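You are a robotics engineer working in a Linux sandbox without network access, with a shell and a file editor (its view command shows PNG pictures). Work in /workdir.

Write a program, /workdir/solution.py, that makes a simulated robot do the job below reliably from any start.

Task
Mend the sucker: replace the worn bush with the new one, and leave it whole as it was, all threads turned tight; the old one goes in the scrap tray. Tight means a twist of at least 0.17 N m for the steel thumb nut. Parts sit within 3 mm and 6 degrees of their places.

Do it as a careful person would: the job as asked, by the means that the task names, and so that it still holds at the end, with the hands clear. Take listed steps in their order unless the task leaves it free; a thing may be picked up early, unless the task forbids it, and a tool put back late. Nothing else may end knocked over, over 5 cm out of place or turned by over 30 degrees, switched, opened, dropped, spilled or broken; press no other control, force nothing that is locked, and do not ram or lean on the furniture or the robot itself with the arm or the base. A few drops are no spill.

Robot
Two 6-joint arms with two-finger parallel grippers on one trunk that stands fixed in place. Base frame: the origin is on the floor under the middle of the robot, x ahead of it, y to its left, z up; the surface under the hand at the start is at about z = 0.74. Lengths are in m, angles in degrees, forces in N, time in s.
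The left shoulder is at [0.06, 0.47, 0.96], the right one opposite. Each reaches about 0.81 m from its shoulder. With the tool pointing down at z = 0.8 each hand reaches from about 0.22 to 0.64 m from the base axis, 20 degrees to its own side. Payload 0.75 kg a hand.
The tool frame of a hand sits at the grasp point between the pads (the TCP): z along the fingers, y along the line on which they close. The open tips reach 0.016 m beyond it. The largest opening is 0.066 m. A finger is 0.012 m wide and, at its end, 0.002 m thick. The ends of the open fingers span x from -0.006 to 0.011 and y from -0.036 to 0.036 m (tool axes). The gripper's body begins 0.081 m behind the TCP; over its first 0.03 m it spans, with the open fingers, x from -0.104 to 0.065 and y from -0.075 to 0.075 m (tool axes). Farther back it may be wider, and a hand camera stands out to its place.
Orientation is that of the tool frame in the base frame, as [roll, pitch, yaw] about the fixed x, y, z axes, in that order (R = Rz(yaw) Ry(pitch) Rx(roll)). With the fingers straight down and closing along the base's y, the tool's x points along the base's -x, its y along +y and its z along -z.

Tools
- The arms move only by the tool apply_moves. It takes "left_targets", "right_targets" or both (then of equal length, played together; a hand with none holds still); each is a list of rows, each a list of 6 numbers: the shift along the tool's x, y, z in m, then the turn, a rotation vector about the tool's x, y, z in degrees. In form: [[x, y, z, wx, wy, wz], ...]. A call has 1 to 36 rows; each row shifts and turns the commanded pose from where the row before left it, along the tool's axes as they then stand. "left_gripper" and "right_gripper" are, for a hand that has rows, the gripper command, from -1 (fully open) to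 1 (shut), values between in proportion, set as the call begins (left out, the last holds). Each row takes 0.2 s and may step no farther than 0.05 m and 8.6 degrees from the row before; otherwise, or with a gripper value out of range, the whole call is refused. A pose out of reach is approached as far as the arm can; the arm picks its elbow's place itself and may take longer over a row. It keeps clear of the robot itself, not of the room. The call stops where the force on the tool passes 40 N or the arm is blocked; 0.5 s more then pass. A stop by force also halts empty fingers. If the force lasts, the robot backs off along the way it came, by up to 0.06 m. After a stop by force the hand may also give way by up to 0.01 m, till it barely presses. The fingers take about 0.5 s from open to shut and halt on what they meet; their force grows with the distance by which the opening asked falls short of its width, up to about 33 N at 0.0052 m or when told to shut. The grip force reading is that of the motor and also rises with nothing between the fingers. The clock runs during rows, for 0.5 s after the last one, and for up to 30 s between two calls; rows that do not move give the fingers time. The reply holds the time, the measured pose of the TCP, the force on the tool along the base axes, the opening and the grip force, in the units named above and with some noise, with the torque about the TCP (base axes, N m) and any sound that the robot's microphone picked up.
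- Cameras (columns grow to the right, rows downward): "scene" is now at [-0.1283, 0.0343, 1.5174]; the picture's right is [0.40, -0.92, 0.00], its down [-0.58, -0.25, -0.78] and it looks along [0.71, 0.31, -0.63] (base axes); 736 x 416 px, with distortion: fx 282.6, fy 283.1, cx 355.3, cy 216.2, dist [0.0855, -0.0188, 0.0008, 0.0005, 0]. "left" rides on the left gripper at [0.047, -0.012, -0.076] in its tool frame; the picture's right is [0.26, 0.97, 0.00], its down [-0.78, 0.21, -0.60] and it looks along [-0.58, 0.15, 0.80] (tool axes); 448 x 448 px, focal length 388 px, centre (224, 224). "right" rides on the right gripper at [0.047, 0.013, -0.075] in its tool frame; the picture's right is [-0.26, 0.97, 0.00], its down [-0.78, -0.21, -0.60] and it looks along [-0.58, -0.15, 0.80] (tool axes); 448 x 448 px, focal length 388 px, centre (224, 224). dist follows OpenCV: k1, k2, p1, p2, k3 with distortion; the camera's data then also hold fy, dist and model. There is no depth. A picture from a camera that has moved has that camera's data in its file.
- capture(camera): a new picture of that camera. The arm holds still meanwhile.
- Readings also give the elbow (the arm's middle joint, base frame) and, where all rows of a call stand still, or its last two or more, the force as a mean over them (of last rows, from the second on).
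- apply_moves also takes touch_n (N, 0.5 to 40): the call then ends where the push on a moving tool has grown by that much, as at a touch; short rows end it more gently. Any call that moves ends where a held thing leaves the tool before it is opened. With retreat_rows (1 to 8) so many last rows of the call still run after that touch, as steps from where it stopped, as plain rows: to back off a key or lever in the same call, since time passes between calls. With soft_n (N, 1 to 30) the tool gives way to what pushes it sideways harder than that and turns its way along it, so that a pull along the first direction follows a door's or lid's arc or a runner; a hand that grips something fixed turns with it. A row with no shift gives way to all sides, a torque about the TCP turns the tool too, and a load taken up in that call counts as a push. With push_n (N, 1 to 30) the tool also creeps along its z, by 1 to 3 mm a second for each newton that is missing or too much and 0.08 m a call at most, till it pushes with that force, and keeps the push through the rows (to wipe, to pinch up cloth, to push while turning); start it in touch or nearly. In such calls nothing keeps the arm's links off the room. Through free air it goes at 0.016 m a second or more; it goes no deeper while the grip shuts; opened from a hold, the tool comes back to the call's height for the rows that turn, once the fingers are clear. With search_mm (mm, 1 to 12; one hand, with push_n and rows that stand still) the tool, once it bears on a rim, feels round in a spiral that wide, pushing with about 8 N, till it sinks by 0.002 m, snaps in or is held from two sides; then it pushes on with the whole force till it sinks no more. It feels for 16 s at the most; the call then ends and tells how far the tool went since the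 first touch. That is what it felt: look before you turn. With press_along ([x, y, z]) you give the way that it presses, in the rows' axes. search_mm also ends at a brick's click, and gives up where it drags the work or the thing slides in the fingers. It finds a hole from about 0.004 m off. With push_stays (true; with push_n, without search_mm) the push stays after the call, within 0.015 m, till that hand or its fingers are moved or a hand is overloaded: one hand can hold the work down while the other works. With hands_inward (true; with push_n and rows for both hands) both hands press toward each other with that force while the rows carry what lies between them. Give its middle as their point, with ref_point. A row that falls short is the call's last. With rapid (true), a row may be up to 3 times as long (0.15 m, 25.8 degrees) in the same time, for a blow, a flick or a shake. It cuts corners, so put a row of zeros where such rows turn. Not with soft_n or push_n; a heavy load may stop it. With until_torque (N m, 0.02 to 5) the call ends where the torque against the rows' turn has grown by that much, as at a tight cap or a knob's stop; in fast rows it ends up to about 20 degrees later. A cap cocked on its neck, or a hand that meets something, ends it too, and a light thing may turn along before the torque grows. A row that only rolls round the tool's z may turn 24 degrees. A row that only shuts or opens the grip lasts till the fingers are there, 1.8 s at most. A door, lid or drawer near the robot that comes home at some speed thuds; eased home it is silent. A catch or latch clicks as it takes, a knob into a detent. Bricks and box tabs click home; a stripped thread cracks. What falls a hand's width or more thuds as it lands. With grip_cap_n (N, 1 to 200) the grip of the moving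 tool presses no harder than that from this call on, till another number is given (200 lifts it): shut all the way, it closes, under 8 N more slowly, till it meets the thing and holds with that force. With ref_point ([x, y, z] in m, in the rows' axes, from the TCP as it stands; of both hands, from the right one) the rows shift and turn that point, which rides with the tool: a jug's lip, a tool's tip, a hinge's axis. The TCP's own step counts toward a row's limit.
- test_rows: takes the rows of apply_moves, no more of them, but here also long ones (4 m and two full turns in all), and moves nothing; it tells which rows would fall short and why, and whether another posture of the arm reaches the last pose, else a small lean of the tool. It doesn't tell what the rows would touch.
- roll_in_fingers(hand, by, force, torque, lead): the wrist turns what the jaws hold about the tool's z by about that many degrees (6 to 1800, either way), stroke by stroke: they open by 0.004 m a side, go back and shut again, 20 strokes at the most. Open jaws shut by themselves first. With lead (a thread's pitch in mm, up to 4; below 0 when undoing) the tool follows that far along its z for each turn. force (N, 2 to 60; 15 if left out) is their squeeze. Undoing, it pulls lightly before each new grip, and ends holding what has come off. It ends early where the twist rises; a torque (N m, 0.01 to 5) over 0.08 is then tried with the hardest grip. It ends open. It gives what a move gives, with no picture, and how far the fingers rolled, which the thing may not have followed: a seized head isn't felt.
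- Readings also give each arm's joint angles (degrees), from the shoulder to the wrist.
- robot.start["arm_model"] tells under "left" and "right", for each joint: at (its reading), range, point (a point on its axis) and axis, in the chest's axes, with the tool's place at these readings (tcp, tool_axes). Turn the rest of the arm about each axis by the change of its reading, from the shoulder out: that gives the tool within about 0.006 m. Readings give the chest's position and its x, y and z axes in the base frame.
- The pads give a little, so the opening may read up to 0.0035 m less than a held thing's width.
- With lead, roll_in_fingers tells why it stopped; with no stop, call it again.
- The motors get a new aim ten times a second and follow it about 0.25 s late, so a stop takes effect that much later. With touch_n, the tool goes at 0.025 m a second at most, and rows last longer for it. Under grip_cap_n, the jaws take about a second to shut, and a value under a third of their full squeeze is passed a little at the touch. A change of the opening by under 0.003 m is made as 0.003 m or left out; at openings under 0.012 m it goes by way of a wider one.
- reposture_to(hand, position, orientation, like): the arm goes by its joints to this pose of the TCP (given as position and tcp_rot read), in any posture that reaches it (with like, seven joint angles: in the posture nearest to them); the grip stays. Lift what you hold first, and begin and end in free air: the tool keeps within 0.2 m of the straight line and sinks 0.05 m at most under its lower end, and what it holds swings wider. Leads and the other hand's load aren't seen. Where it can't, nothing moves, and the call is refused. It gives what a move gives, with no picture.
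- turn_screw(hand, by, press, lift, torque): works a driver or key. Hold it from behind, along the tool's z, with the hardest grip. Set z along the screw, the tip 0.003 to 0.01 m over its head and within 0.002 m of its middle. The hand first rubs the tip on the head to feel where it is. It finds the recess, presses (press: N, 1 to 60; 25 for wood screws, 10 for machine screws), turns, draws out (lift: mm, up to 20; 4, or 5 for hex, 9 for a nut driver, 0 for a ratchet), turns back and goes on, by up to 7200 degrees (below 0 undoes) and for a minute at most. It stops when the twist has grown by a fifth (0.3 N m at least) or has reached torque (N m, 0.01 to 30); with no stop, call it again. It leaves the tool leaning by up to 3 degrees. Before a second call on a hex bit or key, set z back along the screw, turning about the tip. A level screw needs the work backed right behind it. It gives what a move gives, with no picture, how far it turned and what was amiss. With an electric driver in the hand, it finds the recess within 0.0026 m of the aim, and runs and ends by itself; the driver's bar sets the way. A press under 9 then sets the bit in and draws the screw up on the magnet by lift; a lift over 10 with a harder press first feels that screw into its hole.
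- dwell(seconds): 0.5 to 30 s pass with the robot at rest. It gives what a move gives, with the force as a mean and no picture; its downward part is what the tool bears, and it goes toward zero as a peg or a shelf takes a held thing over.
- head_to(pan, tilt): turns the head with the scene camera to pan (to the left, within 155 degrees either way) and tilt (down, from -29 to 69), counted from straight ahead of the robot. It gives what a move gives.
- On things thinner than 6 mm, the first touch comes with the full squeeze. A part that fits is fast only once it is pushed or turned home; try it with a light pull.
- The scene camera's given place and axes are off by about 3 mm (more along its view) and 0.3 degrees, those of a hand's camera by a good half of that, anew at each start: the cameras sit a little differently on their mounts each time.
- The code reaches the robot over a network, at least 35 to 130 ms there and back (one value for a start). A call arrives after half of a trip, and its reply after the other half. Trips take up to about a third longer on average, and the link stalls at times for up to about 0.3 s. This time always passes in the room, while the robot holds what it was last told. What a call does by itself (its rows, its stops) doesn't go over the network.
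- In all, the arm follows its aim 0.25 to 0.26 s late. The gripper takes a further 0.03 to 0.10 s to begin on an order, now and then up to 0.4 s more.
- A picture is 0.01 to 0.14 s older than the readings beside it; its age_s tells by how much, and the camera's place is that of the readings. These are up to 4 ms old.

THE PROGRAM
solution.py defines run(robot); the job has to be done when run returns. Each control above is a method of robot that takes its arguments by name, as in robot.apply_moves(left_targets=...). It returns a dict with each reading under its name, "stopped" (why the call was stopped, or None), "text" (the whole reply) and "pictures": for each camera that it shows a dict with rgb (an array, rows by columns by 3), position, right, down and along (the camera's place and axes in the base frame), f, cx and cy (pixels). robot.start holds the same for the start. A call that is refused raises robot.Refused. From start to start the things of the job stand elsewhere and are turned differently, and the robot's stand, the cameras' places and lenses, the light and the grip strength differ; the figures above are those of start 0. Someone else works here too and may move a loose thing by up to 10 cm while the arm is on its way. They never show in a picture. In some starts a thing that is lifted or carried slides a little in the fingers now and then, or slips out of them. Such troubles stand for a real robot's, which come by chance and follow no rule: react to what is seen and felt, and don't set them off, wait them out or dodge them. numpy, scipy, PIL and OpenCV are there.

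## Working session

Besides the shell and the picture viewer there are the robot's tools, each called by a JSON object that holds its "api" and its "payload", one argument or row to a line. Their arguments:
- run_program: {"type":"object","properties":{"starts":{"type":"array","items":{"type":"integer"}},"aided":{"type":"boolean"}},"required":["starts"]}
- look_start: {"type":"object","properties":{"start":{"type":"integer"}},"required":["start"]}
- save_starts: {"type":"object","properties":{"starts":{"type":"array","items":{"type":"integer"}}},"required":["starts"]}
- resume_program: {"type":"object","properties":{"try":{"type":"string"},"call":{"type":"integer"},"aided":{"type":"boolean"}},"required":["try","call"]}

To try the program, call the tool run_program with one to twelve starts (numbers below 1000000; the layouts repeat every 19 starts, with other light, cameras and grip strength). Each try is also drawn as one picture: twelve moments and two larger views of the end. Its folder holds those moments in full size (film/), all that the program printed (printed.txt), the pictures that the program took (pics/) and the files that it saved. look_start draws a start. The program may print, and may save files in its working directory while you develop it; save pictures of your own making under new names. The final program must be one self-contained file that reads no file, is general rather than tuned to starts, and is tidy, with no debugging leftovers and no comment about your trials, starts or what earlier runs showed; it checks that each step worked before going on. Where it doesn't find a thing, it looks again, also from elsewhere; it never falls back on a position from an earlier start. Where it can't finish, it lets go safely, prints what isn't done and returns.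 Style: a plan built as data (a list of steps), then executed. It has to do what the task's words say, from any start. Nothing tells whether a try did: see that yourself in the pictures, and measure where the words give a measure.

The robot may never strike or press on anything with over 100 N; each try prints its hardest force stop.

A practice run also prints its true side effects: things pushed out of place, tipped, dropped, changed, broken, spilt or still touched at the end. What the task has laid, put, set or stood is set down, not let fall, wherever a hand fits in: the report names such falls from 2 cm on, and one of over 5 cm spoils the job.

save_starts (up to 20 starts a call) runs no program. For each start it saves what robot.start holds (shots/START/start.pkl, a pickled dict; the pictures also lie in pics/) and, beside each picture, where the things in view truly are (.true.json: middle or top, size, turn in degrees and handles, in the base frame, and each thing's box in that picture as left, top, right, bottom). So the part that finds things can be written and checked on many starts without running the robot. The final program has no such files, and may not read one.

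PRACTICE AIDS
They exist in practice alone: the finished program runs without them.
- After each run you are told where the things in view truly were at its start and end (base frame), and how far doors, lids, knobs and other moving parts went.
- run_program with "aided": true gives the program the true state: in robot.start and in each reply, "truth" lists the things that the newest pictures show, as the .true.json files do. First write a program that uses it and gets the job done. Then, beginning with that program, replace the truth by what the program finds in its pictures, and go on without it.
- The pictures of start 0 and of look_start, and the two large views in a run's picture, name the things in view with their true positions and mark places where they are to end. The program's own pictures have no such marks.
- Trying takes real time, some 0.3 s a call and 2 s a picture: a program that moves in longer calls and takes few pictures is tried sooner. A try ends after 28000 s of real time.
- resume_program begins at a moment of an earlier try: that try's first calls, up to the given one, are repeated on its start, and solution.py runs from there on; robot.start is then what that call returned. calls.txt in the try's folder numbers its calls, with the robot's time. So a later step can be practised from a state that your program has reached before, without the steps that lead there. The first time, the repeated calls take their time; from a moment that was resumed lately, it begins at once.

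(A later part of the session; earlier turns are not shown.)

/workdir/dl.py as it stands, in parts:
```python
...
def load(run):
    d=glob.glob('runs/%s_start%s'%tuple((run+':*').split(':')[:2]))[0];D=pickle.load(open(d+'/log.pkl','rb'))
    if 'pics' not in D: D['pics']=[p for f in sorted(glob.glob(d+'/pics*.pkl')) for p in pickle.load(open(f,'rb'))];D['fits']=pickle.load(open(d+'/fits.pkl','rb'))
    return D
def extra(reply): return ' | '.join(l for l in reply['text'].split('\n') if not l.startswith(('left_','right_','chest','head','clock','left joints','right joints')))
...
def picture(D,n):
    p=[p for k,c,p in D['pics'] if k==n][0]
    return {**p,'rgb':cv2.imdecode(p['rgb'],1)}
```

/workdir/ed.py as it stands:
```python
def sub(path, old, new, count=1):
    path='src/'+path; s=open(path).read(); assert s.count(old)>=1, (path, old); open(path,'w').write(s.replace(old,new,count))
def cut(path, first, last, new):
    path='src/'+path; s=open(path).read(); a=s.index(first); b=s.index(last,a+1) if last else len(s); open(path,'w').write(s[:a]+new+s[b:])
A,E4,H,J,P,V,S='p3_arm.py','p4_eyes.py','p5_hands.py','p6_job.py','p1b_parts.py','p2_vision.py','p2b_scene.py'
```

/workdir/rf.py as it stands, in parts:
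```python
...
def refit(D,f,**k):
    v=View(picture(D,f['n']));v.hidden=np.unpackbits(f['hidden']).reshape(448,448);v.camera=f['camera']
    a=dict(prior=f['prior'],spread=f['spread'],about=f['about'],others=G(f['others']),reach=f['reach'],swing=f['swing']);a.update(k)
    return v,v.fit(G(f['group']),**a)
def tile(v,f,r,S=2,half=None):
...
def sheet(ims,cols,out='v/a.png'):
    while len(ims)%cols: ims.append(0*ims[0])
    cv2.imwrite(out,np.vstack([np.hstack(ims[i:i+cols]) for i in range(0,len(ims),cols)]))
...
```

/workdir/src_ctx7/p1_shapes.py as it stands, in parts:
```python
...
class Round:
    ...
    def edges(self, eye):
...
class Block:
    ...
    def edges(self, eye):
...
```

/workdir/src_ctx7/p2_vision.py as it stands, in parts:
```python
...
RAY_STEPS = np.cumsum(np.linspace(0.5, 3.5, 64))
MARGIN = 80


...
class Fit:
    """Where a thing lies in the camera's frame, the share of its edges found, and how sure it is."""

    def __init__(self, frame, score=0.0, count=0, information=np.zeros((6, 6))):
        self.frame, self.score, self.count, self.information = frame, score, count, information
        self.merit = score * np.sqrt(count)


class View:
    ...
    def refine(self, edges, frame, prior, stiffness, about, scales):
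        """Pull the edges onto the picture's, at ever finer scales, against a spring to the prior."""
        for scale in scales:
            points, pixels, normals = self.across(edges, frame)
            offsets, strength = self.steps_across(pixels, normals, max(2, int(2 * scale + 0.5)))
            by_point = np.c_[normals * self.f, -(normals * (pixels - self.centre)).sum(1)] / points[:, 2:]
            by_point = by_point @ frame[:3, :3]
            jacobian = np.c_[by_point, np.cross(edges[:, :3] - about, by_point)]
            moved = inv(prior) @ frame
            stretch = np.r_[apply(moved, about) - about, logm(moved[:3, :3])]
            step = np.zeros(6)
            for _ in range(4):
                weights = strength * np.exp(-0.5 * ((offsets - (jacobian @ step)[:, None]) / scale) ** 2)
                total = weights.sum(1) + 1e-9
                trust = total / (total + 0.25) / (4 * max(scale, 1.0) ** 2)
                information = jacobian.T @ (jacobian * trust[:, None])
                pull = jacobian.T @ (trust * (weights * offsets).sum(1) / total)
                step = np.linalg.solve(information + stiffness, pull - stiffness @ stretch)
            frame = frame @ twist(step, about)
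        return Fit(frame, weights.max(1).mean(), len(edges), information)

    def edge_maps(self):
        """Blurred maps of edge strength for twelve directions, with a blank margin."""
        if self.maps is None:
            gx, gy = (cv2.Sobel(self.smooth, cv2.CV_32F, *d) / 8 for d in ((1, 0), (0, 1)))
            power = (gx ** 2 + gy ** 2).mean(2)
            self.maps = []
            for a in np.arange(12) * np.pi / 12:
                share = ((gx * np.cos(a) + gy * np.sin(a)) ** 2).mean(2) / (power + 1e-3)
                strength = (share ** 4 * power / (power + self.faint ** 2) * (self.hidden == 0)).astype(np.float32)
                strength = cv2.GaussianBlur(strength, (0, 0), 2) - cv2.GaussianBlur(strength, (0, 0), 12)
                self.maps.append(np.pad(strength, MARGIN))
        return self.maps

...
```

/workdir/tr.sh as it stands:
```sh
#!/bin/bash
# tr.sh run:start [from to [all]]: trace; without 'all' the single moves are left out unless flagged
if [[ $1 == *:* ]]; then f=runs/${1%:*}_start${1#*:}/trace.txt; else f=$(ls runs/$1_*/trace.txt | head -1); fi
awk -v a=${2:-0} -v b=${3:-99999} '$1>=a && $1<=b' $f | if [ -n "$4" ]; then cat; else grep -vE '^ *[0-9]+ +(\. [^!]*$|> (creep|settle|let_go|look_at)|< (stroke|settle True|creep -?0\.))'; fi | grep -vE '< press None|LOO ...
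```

```bash
cd /workdir && ./tr.sh 047:1 556 630 | grep -v "< sight" | cut -c1-135; echo; ./tr.sh 047:9 535 625 | grep -E "creep|see_held|RAISED" | cut -c1-135
```

```text
560 < creep 1.44
561 < see_held plate 0.77/154 moved [-0.1 0 -0] [0 -0.1 -0] foot [-0.1 0.7 84.9] tilt 0.1 | true [0 1] foot 83 tilt 1
569 < see_held plate 0.76/150 moved [0 0 -0.1] [0.1 0 0] foot [-0.5 -0.2 70.6] tilt 0.1 | true [0 0] foot 69 tilt 0
569 > push_home plate
579 < creep 2.80
580 < see_held plate 0.75/136 moved [0 0 0.1] [-0.1 0.2 -0.1] foot [0.1 0.5 61.1] tilt 0.2 | true [0 0] foot 60 tilt 1
584 < locate plate True 0.75/191 foot [-0.9 -0.1 63.4] mid [-0.9 0] tilt 2.2 | true [0 0] foot 60 tilt 0
584 STEP RAISED the plate is not in its seat
584 > recover
587 ##### put_on plate
587 > reach_for plate
589 < locate plate True 0.77/192 foot [-0.7 -0.3 62.6] mid [-0.6 -0.1] tilt 3.2 | true [0 0] foot 60 tilt 0
591 < locate plate True 0.76/189 foot [-0.4 -0.3 62.5] mid [-0.3 -0.1] tilt 3.3 | true [0 0] foot 60 tilt 0
594 > push_home plate
601 < creep 3.41
602 < see_held plate 0.74/133 moved [0 0.1 -1.1] [-0.2 0.7 -0.2] foot [0.1 0.5 60.9] tilt 0.5 | true [0 1] foot 60 tilt 0
606 < locate plate True 0.77/187 foot [-0.9 0.1 63.2] mid [-0.8 0.2] tilt 2.2 | true [0 0] foot 60 tilt 0
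606 STEP RAISED the plate is not in its seat
606 > recover
609 ##### put_on plate
609 > reach_for plate
611 < locate plate True 0.80/195 foot [-0.5 -0.1 62.3] mid [-0.5 0.1] tilt 2.7 | true [0 0] foot 60 tilt 0
613 < locate plate True 0.74/154 foot [-0.2 0.1 61.3] mid [-0.1 0.2] tilt 0.6 | true [0 0] foot 60 tilt 0
617 > push_home plate
624 < creep 2.21
625 < see_held plate 0.75/131 moved [-0.4 0.1 -0] [0 0.3 0.2] foot [-0.5 -0.3 60.9] tilt 0.1 | true [0 0] foot 60 tilt 0
629 < locate plate True 0.77/157 foot [-0.7 -0.2 61.8] mid [-0.7 -0.2] tilt 0.1 | true [0 0] foot 60 tilt 0
629 == 13 @call 629 clock 827.5
629 ##### screw_on second nut
629 > carry_to_pin second nut
629 < stance (-60.07,9)
629 > reach_for second nut 9

538 < creep 1.10
539 < see_held plate 0.77/153 moved [-0.1 0 -0] [-0.1 0 -0] foot [0.2 0.7 83.9] tilt 0.1 | true [1 1] foot 82 tilt 1
545 < creep -1.43
546 < see_held plate 0.77/145 moved [0 0 -0.1] [0.1 0 -0] foot [-1 -0.9 68.4] tilt 0.2 | true [-1 -1] foot 67 tilt 1
555 < creep 1.98
556 < see_held plate 0.73/136 moved [0 0 0] [0.2 -0.1 -0.1] foot [0.8 0.2 60.6] tilt 0.6 | true [1 0] foot 60 tilt 1
560 STEP RAISED the plate is not in its seat
578 < creep 2.21
579 < see_held plate 0.73/140 moved [-0.2 0.1 -0] [-0.4 -0.6 0.4] foot [-0.6 0.2 60.7] tilt 0.4 | true [0 0] foot 60 tilt 0
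583 STEP RAISED the plate is not in its seat
599 < creep 3.80
600 < see_held plate 0.73/141 moved [0.3 0 -0.9] [-0.5 -0.2 0.1] foot [0 0.4 61.3] tilt 0.2 | true [0 0] foot 60 tilt 1
604 STEP RAISED the plate is not in its seat
623 < creep 2.46
624 < see_held plate 0.72/136 moved [0 0.1 0.1] [0.1 0.5 0.3] foot [-0.4 -0.3 60.9] tilt 0.5 | true [-1 -1] foot 60 tilt 0
```

```bash
cd /workdir && ./tr.sh 047:13 392 399 all | cut -c1-150; ./tr.sh 047:13 400 445 | cut -c1-140;  ./tr.sh 047:13 608 620 | cut -c1-140
```

```text
392 pads [44.7 -0.6 81.8] hd -25 lag [0 0.2 -0.4 -0.3 0.6 -0.1] eff 1.2 w 22.4 g 33 F [-17 10 -2] Tz 0.03 tw 0.01 
392 < stroke 30 -30 rose 1.7 rise 6.0
393 pads [44.6 1.5 81.8] hd -86 lag [0 0.1 -0.2 0 0 0.2] eff 0.6 w 33.2 g 0 F [13 -7 -1] Tz -0.02 tw 0.01 
394 pads [46.8 -1.2 81] hd -26 lag [0.1 0.1 0 -0.1 0 -0.6] eff 0.6 w 22.4 g 32 F [6 -4 0] Tz -0.07 tw -0.08 
394 < stroke 30 -30 rose -0.8 rise 6.0
396 pads [44.9 -0.6 80.1] hd -86 lag [0.1 0.1 0 -0.2 0.2 0.3] eff 0.9 w 33.2 g 0 F [-9 6 -3] Tz 0.01 tw 0.01 
397 pads [44.1 -1.2 80.6] hd -57 lag [0 -0.1 0.3 -0.1 0.1 -1.6] eff -0.6 w 5.6 g 33 F [-4 2 -0] Tz -0.25 tw -0.24 
397 < stroke RAISED Trouble the fingers have come off the second nut
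397 STEP RAISED the fingers have come off the second nut
397 > recover
398 ! reposture_to HEARD thud, thud, thud, thud None None None clock 586.7
399 ! apply_moves HEARD thud, thud, thud, thud None None [18.0, -9.59, -0.24] clock 588.2
399 pads [44.3 -0.5 80.4] hd -57 lag [0 0.1 -0.1 0 -0.1 0.1] eff 0.6 w 20.4 g 0 F [18 -9 0] Tz -0.04 tw 0.01 !HEARD thud, thud, thud, thud 
400 ##### unscrew second nut
400 > reach_for second nut
402 < sight 0.54/128 corr [-0.4 0.3 -0] [0.1 -0.1 -0.1]
402 < locate second nut False 0.13/111 foot [45 0 74.1] mid [45 -0] tilt 0.0 | true [-83 -176] foot 0 tilt 0 yaw -13
402 > search second nut
404 < sight 0.73/661 corr [0.3 -0.2 -0] [0 0 -0]
404 < locate second nut False 0.20/113 foot [45 0 74.1] mid [45 -0] tilt 0.0 | true [-83 -176] foot 0 tilt 0 yaw -13
404 < scan second nut True REST 90 0.95/58 foot [-11.8 78.7 -0.1] mid [-11.9 78.7] tilt 0.3 | true [-83 -176] foot 0 tilt 0 yaw -13
406 < scan second nut False REST 90 0.28/153 foot [-11.8 78.7 -0.1] mid [-11.9 78.7] tilt 0.3 | true [-83 -176] foot 0 tilt 0 yaw -13
406 > search second nut
408 < sight 0.62/660 corr [-0.5 0.2 0.3] [0 -0.1 -0.2]
408 < scan second nut True REST -90 0.75/103 foot [-120.2 244.9 -0.1] mid [-120.1 244.9] tilt 0.1 | true [-83 -176] foot 0 tilt 0 yaw -13
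411 < scan second nut False REST -90 0.28/113 foot [-120.2 244.9 -0.1] mid [-120.1 244.9] tilt 0.1 | true [-83 -176] foot 0 tilt 0 yaw -13
411 > search second nut
413 < scan second nut False REST -90 0.36/135 foot [-120.2 244.9 -0.1] mid [-120.1 244.9] tilt 0.1 | true [-83 -176] foot 0 tilt 0 yaw -13
415 < scan second nut True REST 90 0.52/135 foot [-117.3 216.1 -2.2] mid [-117 216.2] tilt 1.1 | true [-83 -176] foot 0 tilt 0 yaw -13
418 < scan second nut False REST 90 0.34/77 foot [-117.3 216.1 -2.2] mid [-117 216.2] tilt 1.1 | true [-83 -176] foot 0 tilt 0 yaw -13
418 > search second nut
420 < scan second nut False REST 90 0.34/137 foot [-117.3 216.1 -2.2] mid [-117 216.2] tilt 1.1 | true [-83 -176] foot 0 tilt 0 yaw -13
422 < scan second nut True REST -90 0.50/137 foot [-101.8 193.6 -0.7] mid [-101.6 193.7] tilt 1.3 | true [-83 -176] foot 0 tilt 0 yaw -13
425 < scan second nut False REST -90 0.29/122 foot [-101.8 193.6 -0.7] mid [-101.6 193.7] tilt 1.3 | true [-83 -176] foot 0 tilt 0 yaw -13
425 > search second nut
427 < scan second nut True REST -90 0.48/135 foot [-81.2 233.6 -0.1] mid [-81.3 233.6] tilt 0.4 | true [-83 -176] foot 0 tilt 0 yaw -13
427 < reach_for RAISED Trouble the fingers could not be put round the second nut
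427 STEP RAISED the fingers could not be put round the second nut
427 > recover
430 ##### unscrew second nut
430 == 8 @call 430 clock 696.0
430 ##### take_off plate
430 > reach_for plate 0
432 < sight 0.69/380 corr [0.4 0.1 -0.5] [0.2 0 -0.2]
432 < locate plate True 0.84/156 foot [0 -0.1 60.6] mid [0 -0] tilt 0.2 | true [0 0] foot 60 tilt 0
434 < sight 0.66/345 corr [0.1 -0.1 0.4] [0 -0.1 0]
434 < locate plate True 0.79/156 foot [0 -0.1 60.6] mid [0 -0] tilt 0.1 | true [0 0] foot 60 tilt 0
437 < creep -6.39
443 > draw_off plate
609 < scan second nut True REST 90 0.45/133 foot [-78.4 205.8 -1.5] mid [-78.7 205.8] tilt 1.3 | true [-83 -176] foot 0 tilt 0 yaw -13
612 < scan second nut True REST -90 0.42/133 foot [-81 193.7 -2.5] mid [-81.4 193.7] tilt 1.8 | true [-83 -176] foot 0 tilt 0 yaw -13
614 < scan second nut True REST 90 0.43/133 foot [-77.9 203.3 -2.8] mid [-78.2 203.3] tilt 1.6 | true [-83 -176] foot 0 tilt 0 yaw -13
616 < scan second nut True REST 90 0.43/133 foot [-78.1 202.7 -2.1] mid [-78.5 202.7] tilt 1.6 | true [-83 -176] foot 0 tilt 0 yaw -13
618 < locate second nut True REST 90 0.40/135 foot [-77.3 206.8 -0.3] mid [-77.5 206.8] tilt 1.3 | true [-83 -176] foot 0 tilt 0 yaw -13
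618 < creep RAISED Trouble the left hand has been forced off its way
618 < reach_for RAISED Trouble the left hand has been forced off its way
618 < carry_to_pin RAISED Trouble the left hand has been forced off its way
618 STEP RAISED the left hand has been forced off its way
618 > recover
```

```bash
cd /workdir && ./tr.sh 047:13 372 392 all | grep -v "w 33" | cut -c1-150; python3 - <<'E'
from dl import *
D=load("047:13")
for n,name,kw,r in D['log']:
    if 393<=n<=400: print(n,name,r['clock'],r.get('left_gripper_width'),len(kw.get('left_targets',[])),extra(r)[:200])
    if n in (402,404): print([(t['name'],t.get('centre')) for t in r['truth'] if 'nut' in t['name']])
ims=[picture(D,n)['rgb'] for n in (404,408,427)]
cv2.imwrite('v/a.png', np.hstack(ims)[...,::-1])
E
grep -E "##### |< wrench|> ease" runs/047_start13/trace.txt | head -30
```

```text
372 pads [44.1 0.4 79.4] hd -86 lag [0 0.1 -0.1 -0.2 0.3 0.1] eff 0.7 w 32.8 g 0 F [9 -5 -1] Tz -0.04 tw -0.00 
373 pads [44.7 -0.9 79.1] hd -27 lag [0.1 0 0.1 -0.5 0 -1.1] eff -0.0 w 23.2 g 33 F [7 -4 0] Tz 0.0 tw -0.14 
373 < stroke 30 -30 rose -0.3 rise 4.5
374 pads [44.3 0 78.2] hd -86 lag [0 0.1 0.1 -0.1 0.1 0.3] eff 1.0 w 32.8 g 0 F [7 -4 -2] Tz -0.01 tw 0.03 
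375 pads [44.8 -0.9 78.5] hd -27 lag [0.1 0.1 0.2 -0.4 -0.1 -1.1] eff 0.5 w 23.2 g 33 F [10 -5 2] Tz -0.01 tw -0.13 
375 < stroke 30 -30 rose 0.4 rise 4.7
376 pads [44.3 -1.1 78.1] hd -86 lag [0.1 0.1 0.2 0 0.3 0.2] eff 0.8 w 32.8 g 0 F [-1 1 -3] Tz 0.03 tw 0.04 
377 pads [44.6 -0.9 78.5] hd -27 lag [0.1 0.1 0 -0.6 0.1 -1] eff 1.0 w 23.2 g 33 F [7 -4 -1] Tz -0.01 tw -0.13 
377 < stroke 30 -30 rose 0.3 rise 4.8
378 pads [44.7 -0.4 78.6] hd -86 lag [0.1 0.2 -0.2 -0.2 0.3 0.6] eff 1.8 w 32.8 g 0 F [-6 3 -3] Tz 0.01 tw 0.04 
379 pads [44.4 -0.8 79.4] hd -27 lag [0 0.1 -0.1 -0.4 0.2 -1.3] eff 0.8 w 23.2 g 32 F [-8 5 0] Tz 0.0 tw -0.15 
379 < stroke 30 -30 rose 0.8 rise 5.0
380 pads [44.2 -0.4 77.2] hd -86 lag [0 0.1 0.4 0 -0.2 0.1] eff 0.9 w 32.8 g 0 F [15 -7 -3] Tz 0.04 tw 0.05 
381 pads [44.7 -1.8 77.3] hd -27 lag [0 0.2 0.3 -0.3 -0.1 -1.4] eff 1.3 w 22.8 g 33 F [0 0 -0] Tz -0.02 tw -0.17 
381 < stroke 30 -30 rose 0.2 rise 5.2
383 pads [44.3 -1.3 77.9] hd -86 lag [0.1 0.1 0.2 -0.2 0.2 0.6] eff 1.0 w 32.8 g 0 F [-4 2 -4] Tz -0.02 tw 0.03 
384 pads [44.5 -1.3 77.3] hd -27 lag [0.1 0.1 0.4 -0.4 -0.3 -1.2] eff 1.0 w 22.8 g 33 F [7 -4 -0] Tz -0.03 tw -0.16 
384 < stroke 30 -30 rose -0.6 rise 5.3
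385 pads [44.6 0.1 78.7] hd -86 lag [0 0.1 0.2 0.1 -0.1 0.2] eff 1.0 w 32.8 g 0 F [12 -5 -1] Tz 0.04 tw 0.07 
386 pads [44.8 -0.6 79.5] hd -27 lag [0.1 0.1 0 -0.6 0 -1] eff 0.9 w 23.2 g 32 F [20 -10 1] Tz -0.05 tw -0.15 
386 < stroke 30 -30 rose 0.8 rise 5.5
387 pads [45.1 -0.3 79.1] hd -86 lag [0.1 0.2 0 0 0.1 0.1] eff 1.4 w 32.8 g 0 F [-6 2 -3] Tz 0.02 tw 0.01 
388 pads [44.8 -0.5 79.7] hd -27 lag [0.1 0.2 -0.1 -0.5 0.1 -1.2] eff 1.2 w 23.2 g 33 F [-5 3 1] Tz -0.04 tw -0.17 
388 < stroke 30 -30 rose 0.7 rise 5.7
389 pads [45.3 0.6 80] hd -86 lag [0.1 0.2 -0.1 -0.1 0 0.2] eff 1.3 w 32.8 g 0 F [1 -1 -3] Tz -0.01 tw -0.00 
390 pads [45 -0.1 80.1] hd -26 lag [0 0 0.2 -0.2 -0.3 -0.2] eff 0.1 w 22.4 g 33 F [7 -4 1] Tz -0.09 tw -0.06 
390 < stroke 30 -30 rose 0.2 rise 5.8
391 pads [43.5 0.7 80.2] hd -86 lag [-0.1 0.1 0.1 -0.1 0.1 0.2] eff 0.5 w 32.4 g 0 F [1 -1 -2] Tz 0.01 tw 0.03 
392 pads [44.7 -0.6 81.8] hd -25 lag [0 0.2 -0.4 -0.3 0.6 -0.1] eff 1.2 w 22.4 g 33 F [-17 10 -2] Tz 0.03 tw 0.01 
392 < stroke 30 -30 rose 1.7 rise 6.0
393 apply_moves 579.7 0.0332 5 
394 apply_moves 581.5 0.0224 5 
395 reposture_to 582.3 0.0224 0 
396 apply_moves 584.2 0.0332 5 
397 apply_moves 585.8 0.0056 4 
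398 reposture_to 586.7 0.0052 0 heard: thud, thud, thud, thud
399 apply_moves 588.2 0.0204 3 heard: thud, thud, thud, thud
400 apply_moves 591.4 0.0204 13 
[('steel thumb nut', [0.414, 0.303, 0.746]), ('steel thumb nut', [-0.477, -1.7, 0.006])]
[('steel thumb nut', [0.414, 0.303, 0.746]), ('steel thumb nut', [-0.477, -1.7, 0.006])]
   0 ##### survey
  11 ##### take_off cup
  37 ##### take_off ring
  63 ##### press_piston
  89 ##### loosen second nut
 124 < wrench 0.18
 138 < wrench 0.13
 147 ##### loosen first nut
 164 < wrench 0.40
 169 < wrench 0.30
 193 < wrench 0.34
 218 < wrench 0.11
 227 ##### unscrew first nut
 301 ##### unscrew second nut
 400 ##### unscrew second nut
 430 ##### unscrew second nut
 430 ##### take_off plate
 458 ##### scrap worn bush
 502 ##### press_piston
 504 ##### put_on new bush
 561 ##### put_on plate
 605 ##### screw_on second nut
 621 ##### screw_on second nut
 628 ##### screw_on second nut
 635 ##### screw_on second nut
```

View /workdir/v/a.png

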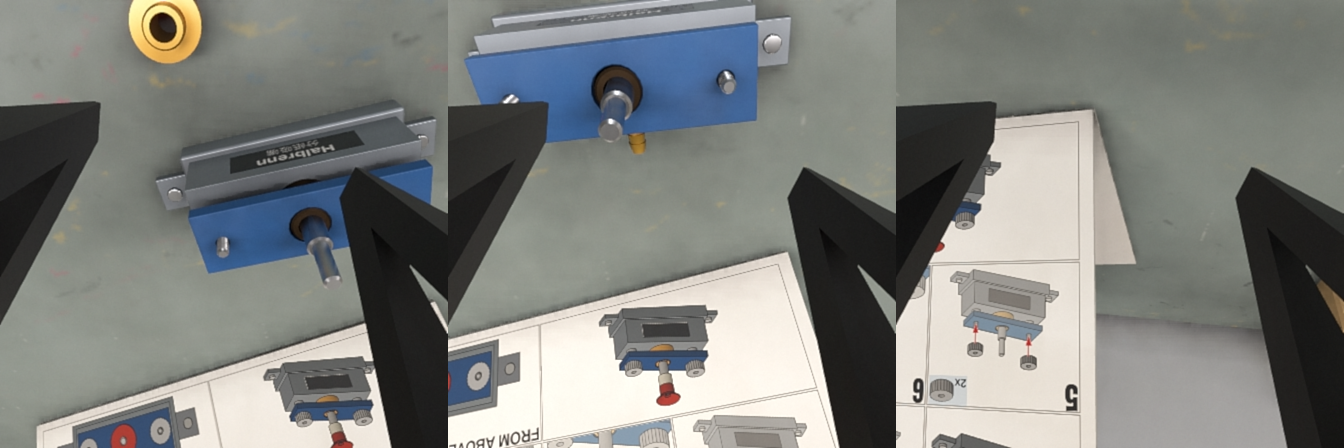

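```bash
cd /workdir && ./tr.sh 047:18 596 668 | grep -v "< sight"| cut -c1-140; python3 - <<'E'
from dl import *
D=load("047:18")
ns=[k for k,c,p in D['pics'] if 604<k<670];print(ns)
for n,name,kw,r in D['log']:
    if n in ns[:2]+ns[-1:]: print([(t.get('centre'),t['tilt']) for t in r['truth'] if 'nut' in t['name']])
ims=[picture(D,n)['rgb'] for n in ns[:3]]
cv2.imwrite('v/a.png', np.hstack(ims)[...,::-1])
E
```

```text
602 < see_held second nut 0.62/68 moved [1.5 0.3 0.5] [0.3 -0.9 0] foot [-6.4 -158.1 17.6] tilt 0.2 | true [-7 -159] foot 18 tilt 1 yaw 34
602 < stance (-62.00,11.09)
604 < carry_to_pin RAISED Slip the part has left the fingers
604 STEP RAISED the part has left the fingers
604 > recover
607 > retrieve second nut
607 > search second nut
609 < scan second nut True REST 90 0.63/134 foot [-14.6 -159.4 -0.9] mid [-14.6 -159.4] tilt 0.0 | true [-15 -155] foot -5 tilt 90 yaw -13
609 ##### screw_on second nut
609 > carry_to_pin second nut
609 < stance (-72.00,12)
609 > reach_for second nut 12
611 < scan second nut True REST 90 0.58/132 foot [-13.3 -155.9 -0.7] mid [-13.3 -155.9] tilt 0.0 | true [-15 -155] foot -5 tilt 90 yaw -13
613 < locate second nut True REST 90 0.67/131 foot [-13.4 -156.2 -0.8] mid [-13.4 -156.2] tilt 0.1 | true [-15 -155] foot -5 tilt 90 yaw -13
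618 < see_held second nut 0.79/85 moved [-0.3 0.1 0.2] [0 -0.3 0] foot [-13.4 -155.9 16.4] tilt 0.2 | true [-15 -155] foot 11 tilt 90 yaw -1
618 > park
618 < free_spot @[-84.3 -222.3 0]
618 > set_down @[-84.3 -222.3 0]
618 < stance (-40.21,40.00)
621 < see_held second nut 0.74/91 moved [0 0 -2.6] [0.3 -0.3 -0] foot [-89.2 -225.7 5.8] tilt 0.6 | true [-90 -226] foot 3 tilt 15 yaw 95
625 < creep 4.78
629 < locate second nut True 0.72/88 foot [-86.3 -222.5 0.7] mid [-86.3 -222.5] tilt 0.4 | true [-86 -222] foot 0 tilt 0 yaw 97
629 > reach_for second nut 12
631 < scan second nut True 0.61/107 foot [-70.4 -226.6 0.3] mid [-70.4 -226.5] tilt 0.5 | true [-27 -238] foot 0 tilt 0 yaw 94
633 < scan second nut True REST -90 0.95/66 foot [127 76.6 1.5] mid [127.1 76.6] tilt 0.1 | true [-113 -160] foot 0 tilt 0 yaw 73
635 < scan second nut False REST -90 0.48/36 foot [127 76.6 1.5] mid [127.1 76.6] tilt 0.1 | true [-113 -160] foot 0 tilt 0 yaw 73
635 > search second nut
638 < scan second nut True REST -90 0.55/136 foot [54.7 207.8 2.8] mid [54.7 207.8] tilt 0.2 | true [-113 -160] foot 0 tilt 0 yaw 73
640 < scan second nut False REST -90 0.31/124 foot [54.7 207.8 2.8] mid [54.7 207.8] tilt 0.2 | true [-113 -160] foot 0 tilt 0 yaw 73
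640 > search second nut
642 < scan second nut True REST -90 0.47/132 foot [77.4 185.5 0.2] mid [77.4 185.4] tilt 0.1 | true [-113 -160] foot 0 tilt 0 yaw 73
644 < scan second nut False REST -90 0.34/135 foot [77.4 185.5 0.2] mid [77.4 185.4] tilt 0.1 | true [-113 -160] foot 0 tilt 0 yaw 73
644 > search second nut
647 < scan second nut True REST -90 0.91/45 foot [-13.2 213 1.1] mid [-13.3 213] tilt 0.0 | true [-113 -160] foot 0 tilt 0 yaw 73
647 < reach_for RAISED Trouble the fingers could not be put round the second nut
647 < carry_to_pin RAISED Trouble the fingers could not be put round the second nut
647 STEP RAISED the fingers could not be put round the second nut
647 > recover
650 ##### screw_on second nut
650 > carry_to_pin second nut
650 < stance (-67.00,12)
650 > reach_for second nut 12
652 < scan second nut True REST 90 0.54/82 foot [-83 236.8 0.2] mid [-82.8 236.9] tilt 1.0 | true [-113 -160] foot 0 tilt 0 yaw 73
654 < scan second nut False REST 90 0.34/127 foot [-83 236.8 0.2] mid [-82.8 236.9] tilt 1.0 | true [-113 -160] foot 0 tilt 0 yaw 73
654 > search second nut
656 < scan second nut True REST 90 0.55/135 foot [-57.9 207.4 -0.2] mid [-58 207.4] tilt 0.5 | true [-113 -160] foot 0 tilt 0 yaw 73
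659 < scan second nut True REST -90 0.67/135 foot [-72.5 218.4 -1.7] mid [-72.8 218.4] tilt 1.2 | true [-113 -160] foot 0 tilt 0 yaw 73
661 < scan second nut True REST 90 0.55/133 foot [-64.2 230.3 -1.3] mid [-64.6 230.3] tilt 2.2 | true [-113 -160] foot 0 tilt 0 yaw 73
663 < scan second nut True REST 90 0.57/133 foot [-65.7 228.4 -1.8] mid [-66.1 228.5] tilt 1.8 | true [-113 -160] foot 0 tilt 0 yaw 73
665 < locate second nut True REST 90 0.59/133 foot [-65.6 231.3 1.7] mid [-65.9 231.3] tilt 1.6 | true [-113 -160] foot 0 tilt 0 yaw 73
665 < creep RAISED Trouble the left hand has been forced off its way
665 < reach_for RAISED Trouble the left hand has been forced off its way
665 < carry_to_pin RAISED Trouble the left hand has been forced off its way
665 STEP RAISED the left hand has been forced off its way
665 > recover
668 ##### screw_on second nut
668 > carry_to_pin second nut
668 < stance (-72.00,12)
668 > reach_for second nut 12
[609, 611, 613, 618, 621, 629, 631, 633, 635, 638, 640, 642, 644, 647, 652, 654, 656, 659, 661, 663, 665]
[([0.38, 0.283, 0.746], 0), ([0.385, 0.185, 0.752], 90)]
[([0.38, 0.283, 0.746], 0), ([0.385, 0.185, 0.752], 90)]
[([0.38, 0.283, 0.746], 0), ([0.297, 0.179, 0.746], 0)]
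```

View /workdir/v/a.png

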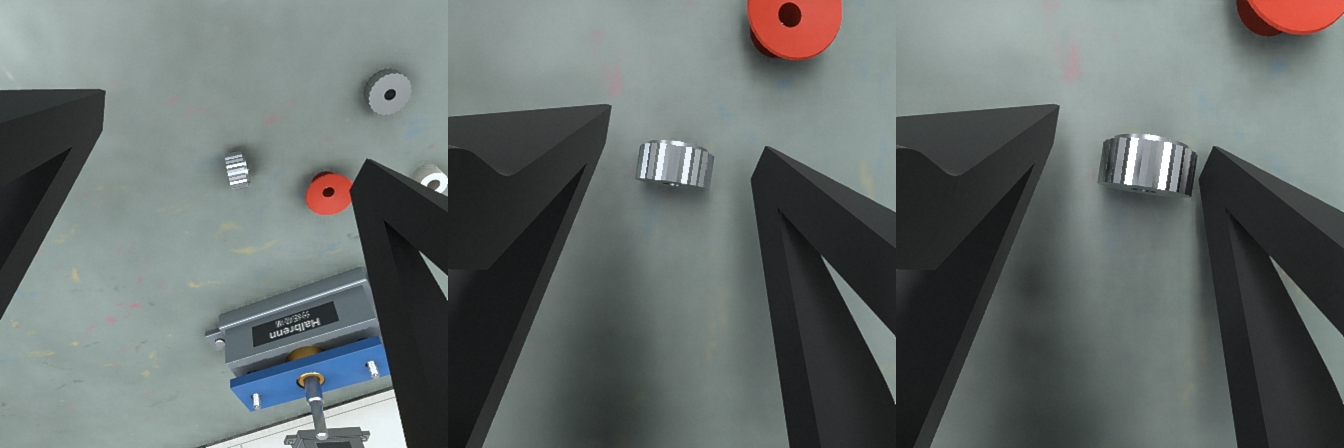

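```bash
cd /workdir && python3 - <<'E'
from rf import *
D=load("047:18")
ims=[]
for n in (631,633,659):
    fs=sorted([f for f in D['fits'] if f['n']==n and f['group'][0][0][0]=='NUT'],key=lambda f:-f['score']*f['count']**.8)
    print(n,[(round(f['score'],2),f['count'],np.round((f['camera']@f['frame'])[:2,3]).tolist()) for f in fs[:5]])
    v,r=refit(D,fs[0]);ims.append(tile(v,fs[0],r,1))
sheet(ims,3)
E
```

```text
631 [(np.float64(0.61), 107, [313.0, 238.0]), (np.float64(0.61), 107, [313.0, 238.0]), (np.float64(0.6), 106, [313.0, 238.0]), (np.float64(0.49), 136, [615.0, 21.0]), (np.float64(0.45), 143, [658.0, 10.0])]
633 [(np.float64(0.62), 137, [608.0, 28.0]), (np.float64(0.55), 136, [609.0, 30.0]), (np.float64(0.95), 66, [611.0, 40.0]), (np.float64(0.45), 82, [655.0, -9.0]), (np.float64(0.61), 42, [295.0, 176.0])]
659 [(np.float64(0.67), 135, [758.0, 225.0]), (np.float64(0.59), 135, [766.0, 222.0]), (np.float64(0.56), 133, [733.0, 225.0]), (np.float64(0.56), 133, [752.0, 211.0]), (np.float64(0.55), 133, [752.0, 211.0])]
```

View /workdir/v/a.png

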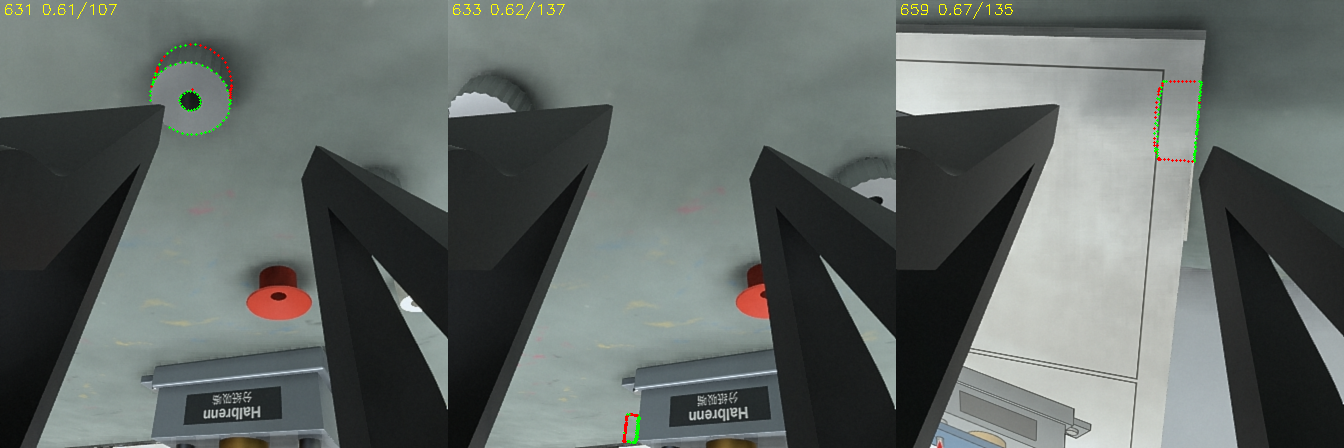

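```bash
cd /workdir && python3 - <<'E'
from ed import *
sub(V,'''    """Where a thing lies in the camera's frame, the share of its edges found, and how sure it is."""

    def __init__(self, frame, score=0.0, count=0, information=np.zeros((6, 6))):
        self.frame, self.score, self.count, self.information = frame, score, count, information
''','''    """Where a thing lies in the camera's frame, and how sure that is.

    score is the share of its edges that were found, least the same for the worst direction of edges.
    """

    def __init__(self, frame, score=0.0, least=0.0, count=0, information=np.zeros((6, 6))):
        self.frame, self.score, self.least, self.count, self.information = frame, score, least, count, information
''')
sub(V,'''        return Fit(frame, weights.max(1).mean(), len(edges), information)''','''        found = weights.max(1)
        facing = (normals @ [np.cos(DIRECTIONS), np.sin(DIRECTIONS)]) ** 8 + 1e-6
        return Fit(frame, found.mean(), (found @ facing / facing.sum(0)).min(), len(edges), information)''')
sub(V,'MARGIN = 80\n','DIRECTIONS = np.arange(12) * np.pi / 12\nMARGIN = 80\n')
sub(V,'for a in np.arange(12) * np.pi / 12:','for a in DIRECTIONS:')
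E
cat > t24.py <<'E'
from rf import *
KEY={'NUT':'nut','RING':'ring','CUP':'cup','BUSH':'bush','PLATE':'plate'}
rows=[]
for run in sys.argv[1:]:
    D=load(run);T={n:r['truth'] for n,_,_,r in D['log'] if r.get('truth')};seen=set()
    for f in D['fits']:
        g=f['group'][0][0]
        if isinstance(g,str) or g[0] not in KEY or abs(f['spread'][0,0]-16)>1e-6 or f['score']<0.35 or f['count']<40: continue
        fr=f['camera']@f['frame'];key=(f['n'],g[0],round(g[1][0,2],1),round(g[1][2,2],1),tuple(np.round(fr[:2,3]/6)))
        if key in seen: continue
        seen.add(key)
        c=[(np.linalg.norm(1000*np.array(t['centre'][:2])-fr[:2,3]),t['tilt']) for t in T.get(f['n'],[]) if KEY[g[0]] in t['name'] and 'centre' in t]
        d,tt=min(c) if c else (999,0);tilt=np.degrees(np.arccos(np.clip(g[1][2,2],-1,1)))
        v,r=refit(D,f);kind='true' if d<12 and abs(tt-tilt)<15 else 'pose' if d<25 else 'false'
        rows.append((g[0],int(round(tilt)),kind,r.score,r.least,r.count,run,f['n']))
for name in KEY:
    for tilt in sorted({r[1] for r in rows}):
        for kind in ('true','false'):
            a=np.array([r[3:6] for r in rows if r[:3]==(name,tilt,kind)])
            if len(a): print(name,tilt,kind,len(a),'score',np.percentile(a[:,0],[0,10,50,90,100]),'least',np.percentile(a[:,1],[0,10,50,90,100]))
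print([(r[0],r[1],round(float(r[3]),2),round(float(r[4]),2),*r[5:]) for r in rows if r[2]=='false' and r[4]>0.27 and r[3]>.4 and r[5]>60][:20])
E
python3 t24.py 047:13 047:18 047:5 047:14 038:17 038:3 047:1 047:2 047:4 047:6 047:8 047:9 047:12 047:16 038:7 038:10
```

```text
NUT 0 true 77 score [0.43 0.51 0.6  0.66 0.72] least [0.29 0.42 0.52 0.6  0.64]
NUT 0 false 7 score [0.35 0.36 0.38 0.49 0.61] least [0.18 0.19 0.23 0.37 0.5 ]
NUT 90 true 8 score [0.36 0.39 0.51 0.64 0.67] least [0.29 0.31 0.42 0.56 0.57]
NUT 90 false 137 score [0.36 0.38 0.44 0.58 0.95] least [0.   0.07 0.22 0.42 0.9 ]
NUT 180 false 6 score [0.35 0.37 0.4  0.45 0.45] least [0.16 0.22 0.33 0.39 0.4 ]
RING 0 true 37 score [0.82 0.87 0.92 0.95 0.97] least [0.74 0.79 0.87 0.93 0.96]
CUP 0 true 51 score [0.65 0.7  0.74 0.78 0.8 ] least [0.56 0.59 0.66 0.72 0.74]
CUP 0 false 24 score [0.37 0.38 0.42 0.47 0.49] least [0.11 0.15 0.2  0.3  0.34]
CUP 66 false 9 score [0.36 0.36 0.38 0.41 0.41] least [0.15 0.16 0.26 0.33 0.37]
CUP 180 false 7 score [0.35 0.35 0.39 0.47 0.54] least [0.19 0.22 0.3  0.34 0.37]
BUSH 0 true 75 score [0.55 0.59 0.67 0.75 0.8 ] least [0.4  0.51 0.61 0.72 0.77]
BUSH 0 false 8 score [0.35 0.38 0.47 0.53 0.57] least [0.06 0.14 0.26 0.43 0.52]
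BUSH 67 true 33 score [0.38 0.48 0.5  0.54 0.57] least [0.23 0.43 0.46 0.5  0.51]
BUSH 67 false 10 score [0.35 0.38 0.4  0.46 0.48] least [0.07 0.09 0.24 0.35 0.42]
BUSH 90 false 47 score [0.36 0.37 0.44 0.72 0.89] least [0.02 0.08 0.29 0.43 0.51]
BUSH 132 false 22 score [0.35 0.37 0.42 0.52 0.92] least [0.08 0.1  0.29 0.43 0.47]
BUSH 180 false 6 score [0.45 0.47 0.56 0.62 0.63] least [0.28 0.34 0.49 0.54 0.54]
PLATE 0 true 80 score [0.7  0.73 0.79 0.83 0.88] least [0.55 0.64 0.72 0.77 0.82]
PLATE 0 false 5 score [0.35 0.36 0.38 0.43 0.43] least [0.   0.   0.01 0.08 0.1 ]
[('NUT', 90, 0.73, 0.47, 68, '047:13', 404), ('NUT', 0, 0.4, 0.28, 113, '047:13', 408), ('NUT', 90, 0.58, 0.53, 137, '047:13', 408), ('NUT', 90, 0.43, 0.38, 125, '047:13', 408), ('NUT', 90, 0.46, 0.28, 132, '047:13', 408), ('NUT', 90, 0.44, 0.38, 143, '047:13', 408), ('NUT', 90, 0.48, 0.33, 136, '047:13', 427), ('NUT', 90, 0.42, 0.33, 134, '047:13', 427), ('NUT', 0, 0.61, 0.5, 107, '047:18', 631), ('NUT', 90, 0.4, 0.33, 77, '047:18', 631), ('NUT', 90, 0.51, 0.32, 96, '047:18', 631), ('NUT', 90, 0.49, 0.35, 136, '047:18', 631), ('NUT', 90, 0.47, 0.38, 103, '047:18', 631), ('NUT', 180, 0.45, 0.38, 143, '047:18', 631), ('NUT', 180, 0.41, 0.33, 115, '047:18', 631), ('NUT', 90, 0.62, 0.46, 137, '047:18', 633), ('NUT', 90, 0.95, 0.46, 66, '047:18', 633), ('NUT', 90, 0.55, 0.42, 136, '047:18', 633), ('NUT', 180, 0.45, 0.4, 82, '047:18', 633), ('NUT', 90, 0.46, 0.37, 104, '047:18', 638)]
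```

```bash
cd /workdir && python3 rf.py 047:1 0 584:PLATE 589:PLATE 561:PLATE; ./tr.sh 047:1 580 592 | grep sight; ./tr.sh 047:9 18 36 all | cut -c1-150
```

```text
580 < sight 0.49/120 corr [-0.1 -0.3 -0.3] [0 0.1 -0.2]
584 < sight 0.66/216 corr [0.2 0.5 0.9] [0.1 0 -0]
589 < sight 0.75/223 corr [-0.3 0.1 -0.1] [0 -0.2 0.1]
591 < sight 0.65/179 corr [-0.2 0 -0.5] [0.1 -0.2 0]
18 pads [-2.2 1.3 113.4] hd -22 lag [-0.1 -1 -0.3 0 0.1 -0.1] eff -8.3 w 47.0 g 0 F [5 -2 5] Tz -0.03 tw -0.00 
19 pads [-2.1 1.3 110.1] hd -22 lag [-0.1 -0.8 -0.5 -0.2 0.5 0] eff -6.4 w 47.0 g 0 F [-3 1 3] Tz -0.03 tw 0.00 
19 < creep -0.99
19 > settle @[1.3 0.6 123.2]
20 pads [-1.5 0 108.5] hd -22 lag [-0.1 -0.7 -0.3 -0.3 0.5 -0] eff -5.8 w 47.0 g 0 F [-6 2 3] Tz -0.07 tw -0.02 
21 pads [-0.1 0.2 108.3] hd -22 lag [-0.1 -0.6 -0.4 -0.1 0.2 -0] eff -5.2 w 29.7 g 33 F [-13 5 -0] Tz -0.02 tw -0.01 
22 > draw_off cup
22 > creep @[1.1 0.7 143.3] force=32 stride=4 wiggle=0 near=2
23 foot [-0.7 -0.4 101.7] hd -22 lag [0 0.8 0.4 -0.3 0.1 0] eff 6.6 w 29.7 g 34 F [1 0 -6] Tz -0.02 tw -0.01 
24 foot [0.3 0 104.6] hd -22 lag [-0.1 1.5 0.1 -0.3 0.4 0] eff 11.9 w 29.7 g 33 F [1 0 -8] Tz -0.03 tw -0.00 
25 foot [0.4 0 109.2] hd -22 lag [-0.1 1.8 -0.1 -0.2 0.7 -0] eff 14.7 w 29.7 g 33 F [5 -2 -10] Tz -0.03 tw 0.01 
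26 foot [0.2 -0.2 109.2] hd -22 lag [-0.2 2.2 0 0 0.4 -0] eff 17.7 w 29.7 g 34 F [9 -3 -13] Tz -0.04 tw -0.00 
27 foot [0.4 -0.2 109.3] hd -22 lag [-0.1 3.3 0.9 -0.4 0.3 0.1] eff 26.8 w 29.7 g 33 F [19 -8 -19] Tz -0.05 tw 0.02 
28 ! apply_moves HEARD pop stopped in row 2 (left hand): the force on the tool passed its limit at 40 N (the readings are from after the stop); the co
29 foot [2.5 0.3 112.3] hd -22 lag [0 0 0.1 0 0 -0] eff -0.3 w 29.7 g 34 F [15 -6 1] Tz -0.02 tw 0.02 
29 < creep 9.67
29 > creep @[1.1 0.7 120.4] force=1 near=1.50
30 foot [0.7 0.8 109] hd -22 lag [0 -0.6 -0.2 0.4 -0.3 0] eff -5.3 w 29.7 g 33 F [19 -8 7] Tz 0.0 tw 0.03 
31 foot [0.6 1 109.1] hd -22 lag [0 -0.7 -0.6 0.2 0.1 -0] eff -6.0 w 29.7 g 33 F [8 -4 6] Tz 0.0 tw 0.00 
32 foot [0 1 108.8] hd -22 lag [0.1 -1.1 -0.8 0.2 -0.1 -0] eff -9.1 w 29.7 g 32 F [16 -7 11] Tz 0.0 tw 0.00 
33 foot [-0.4 0.9 108.8] hd -22 lag [0.1 -1.4 -0.9 0.2 -0.2 -0] eff -11.7 w 29.7 g 33 F [19 -8 13] Tz -0.03 tw -0.02 
34 foot [-0.5 0.8 108.8] hd -22 lag [0.1 -1.4 -0.7 -0.1 -0.4 -0] eff -11.4 w 29.7 g 34 F [0 0 8] Tz -0.02 tw -0.04 
35 foot [-0.8 0.4 108.8] hd -22 lag [0.2 -1.4 -0.6 -0.3 -0.4 -0] eff -11.5 w 29.7 g 33 F [-7 3 7] Tz -0.02 tw -0.04 
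35 < creep 9.68
35 STEP RAISED the cup does not come off
35 > recover
36 > let_go 0
```

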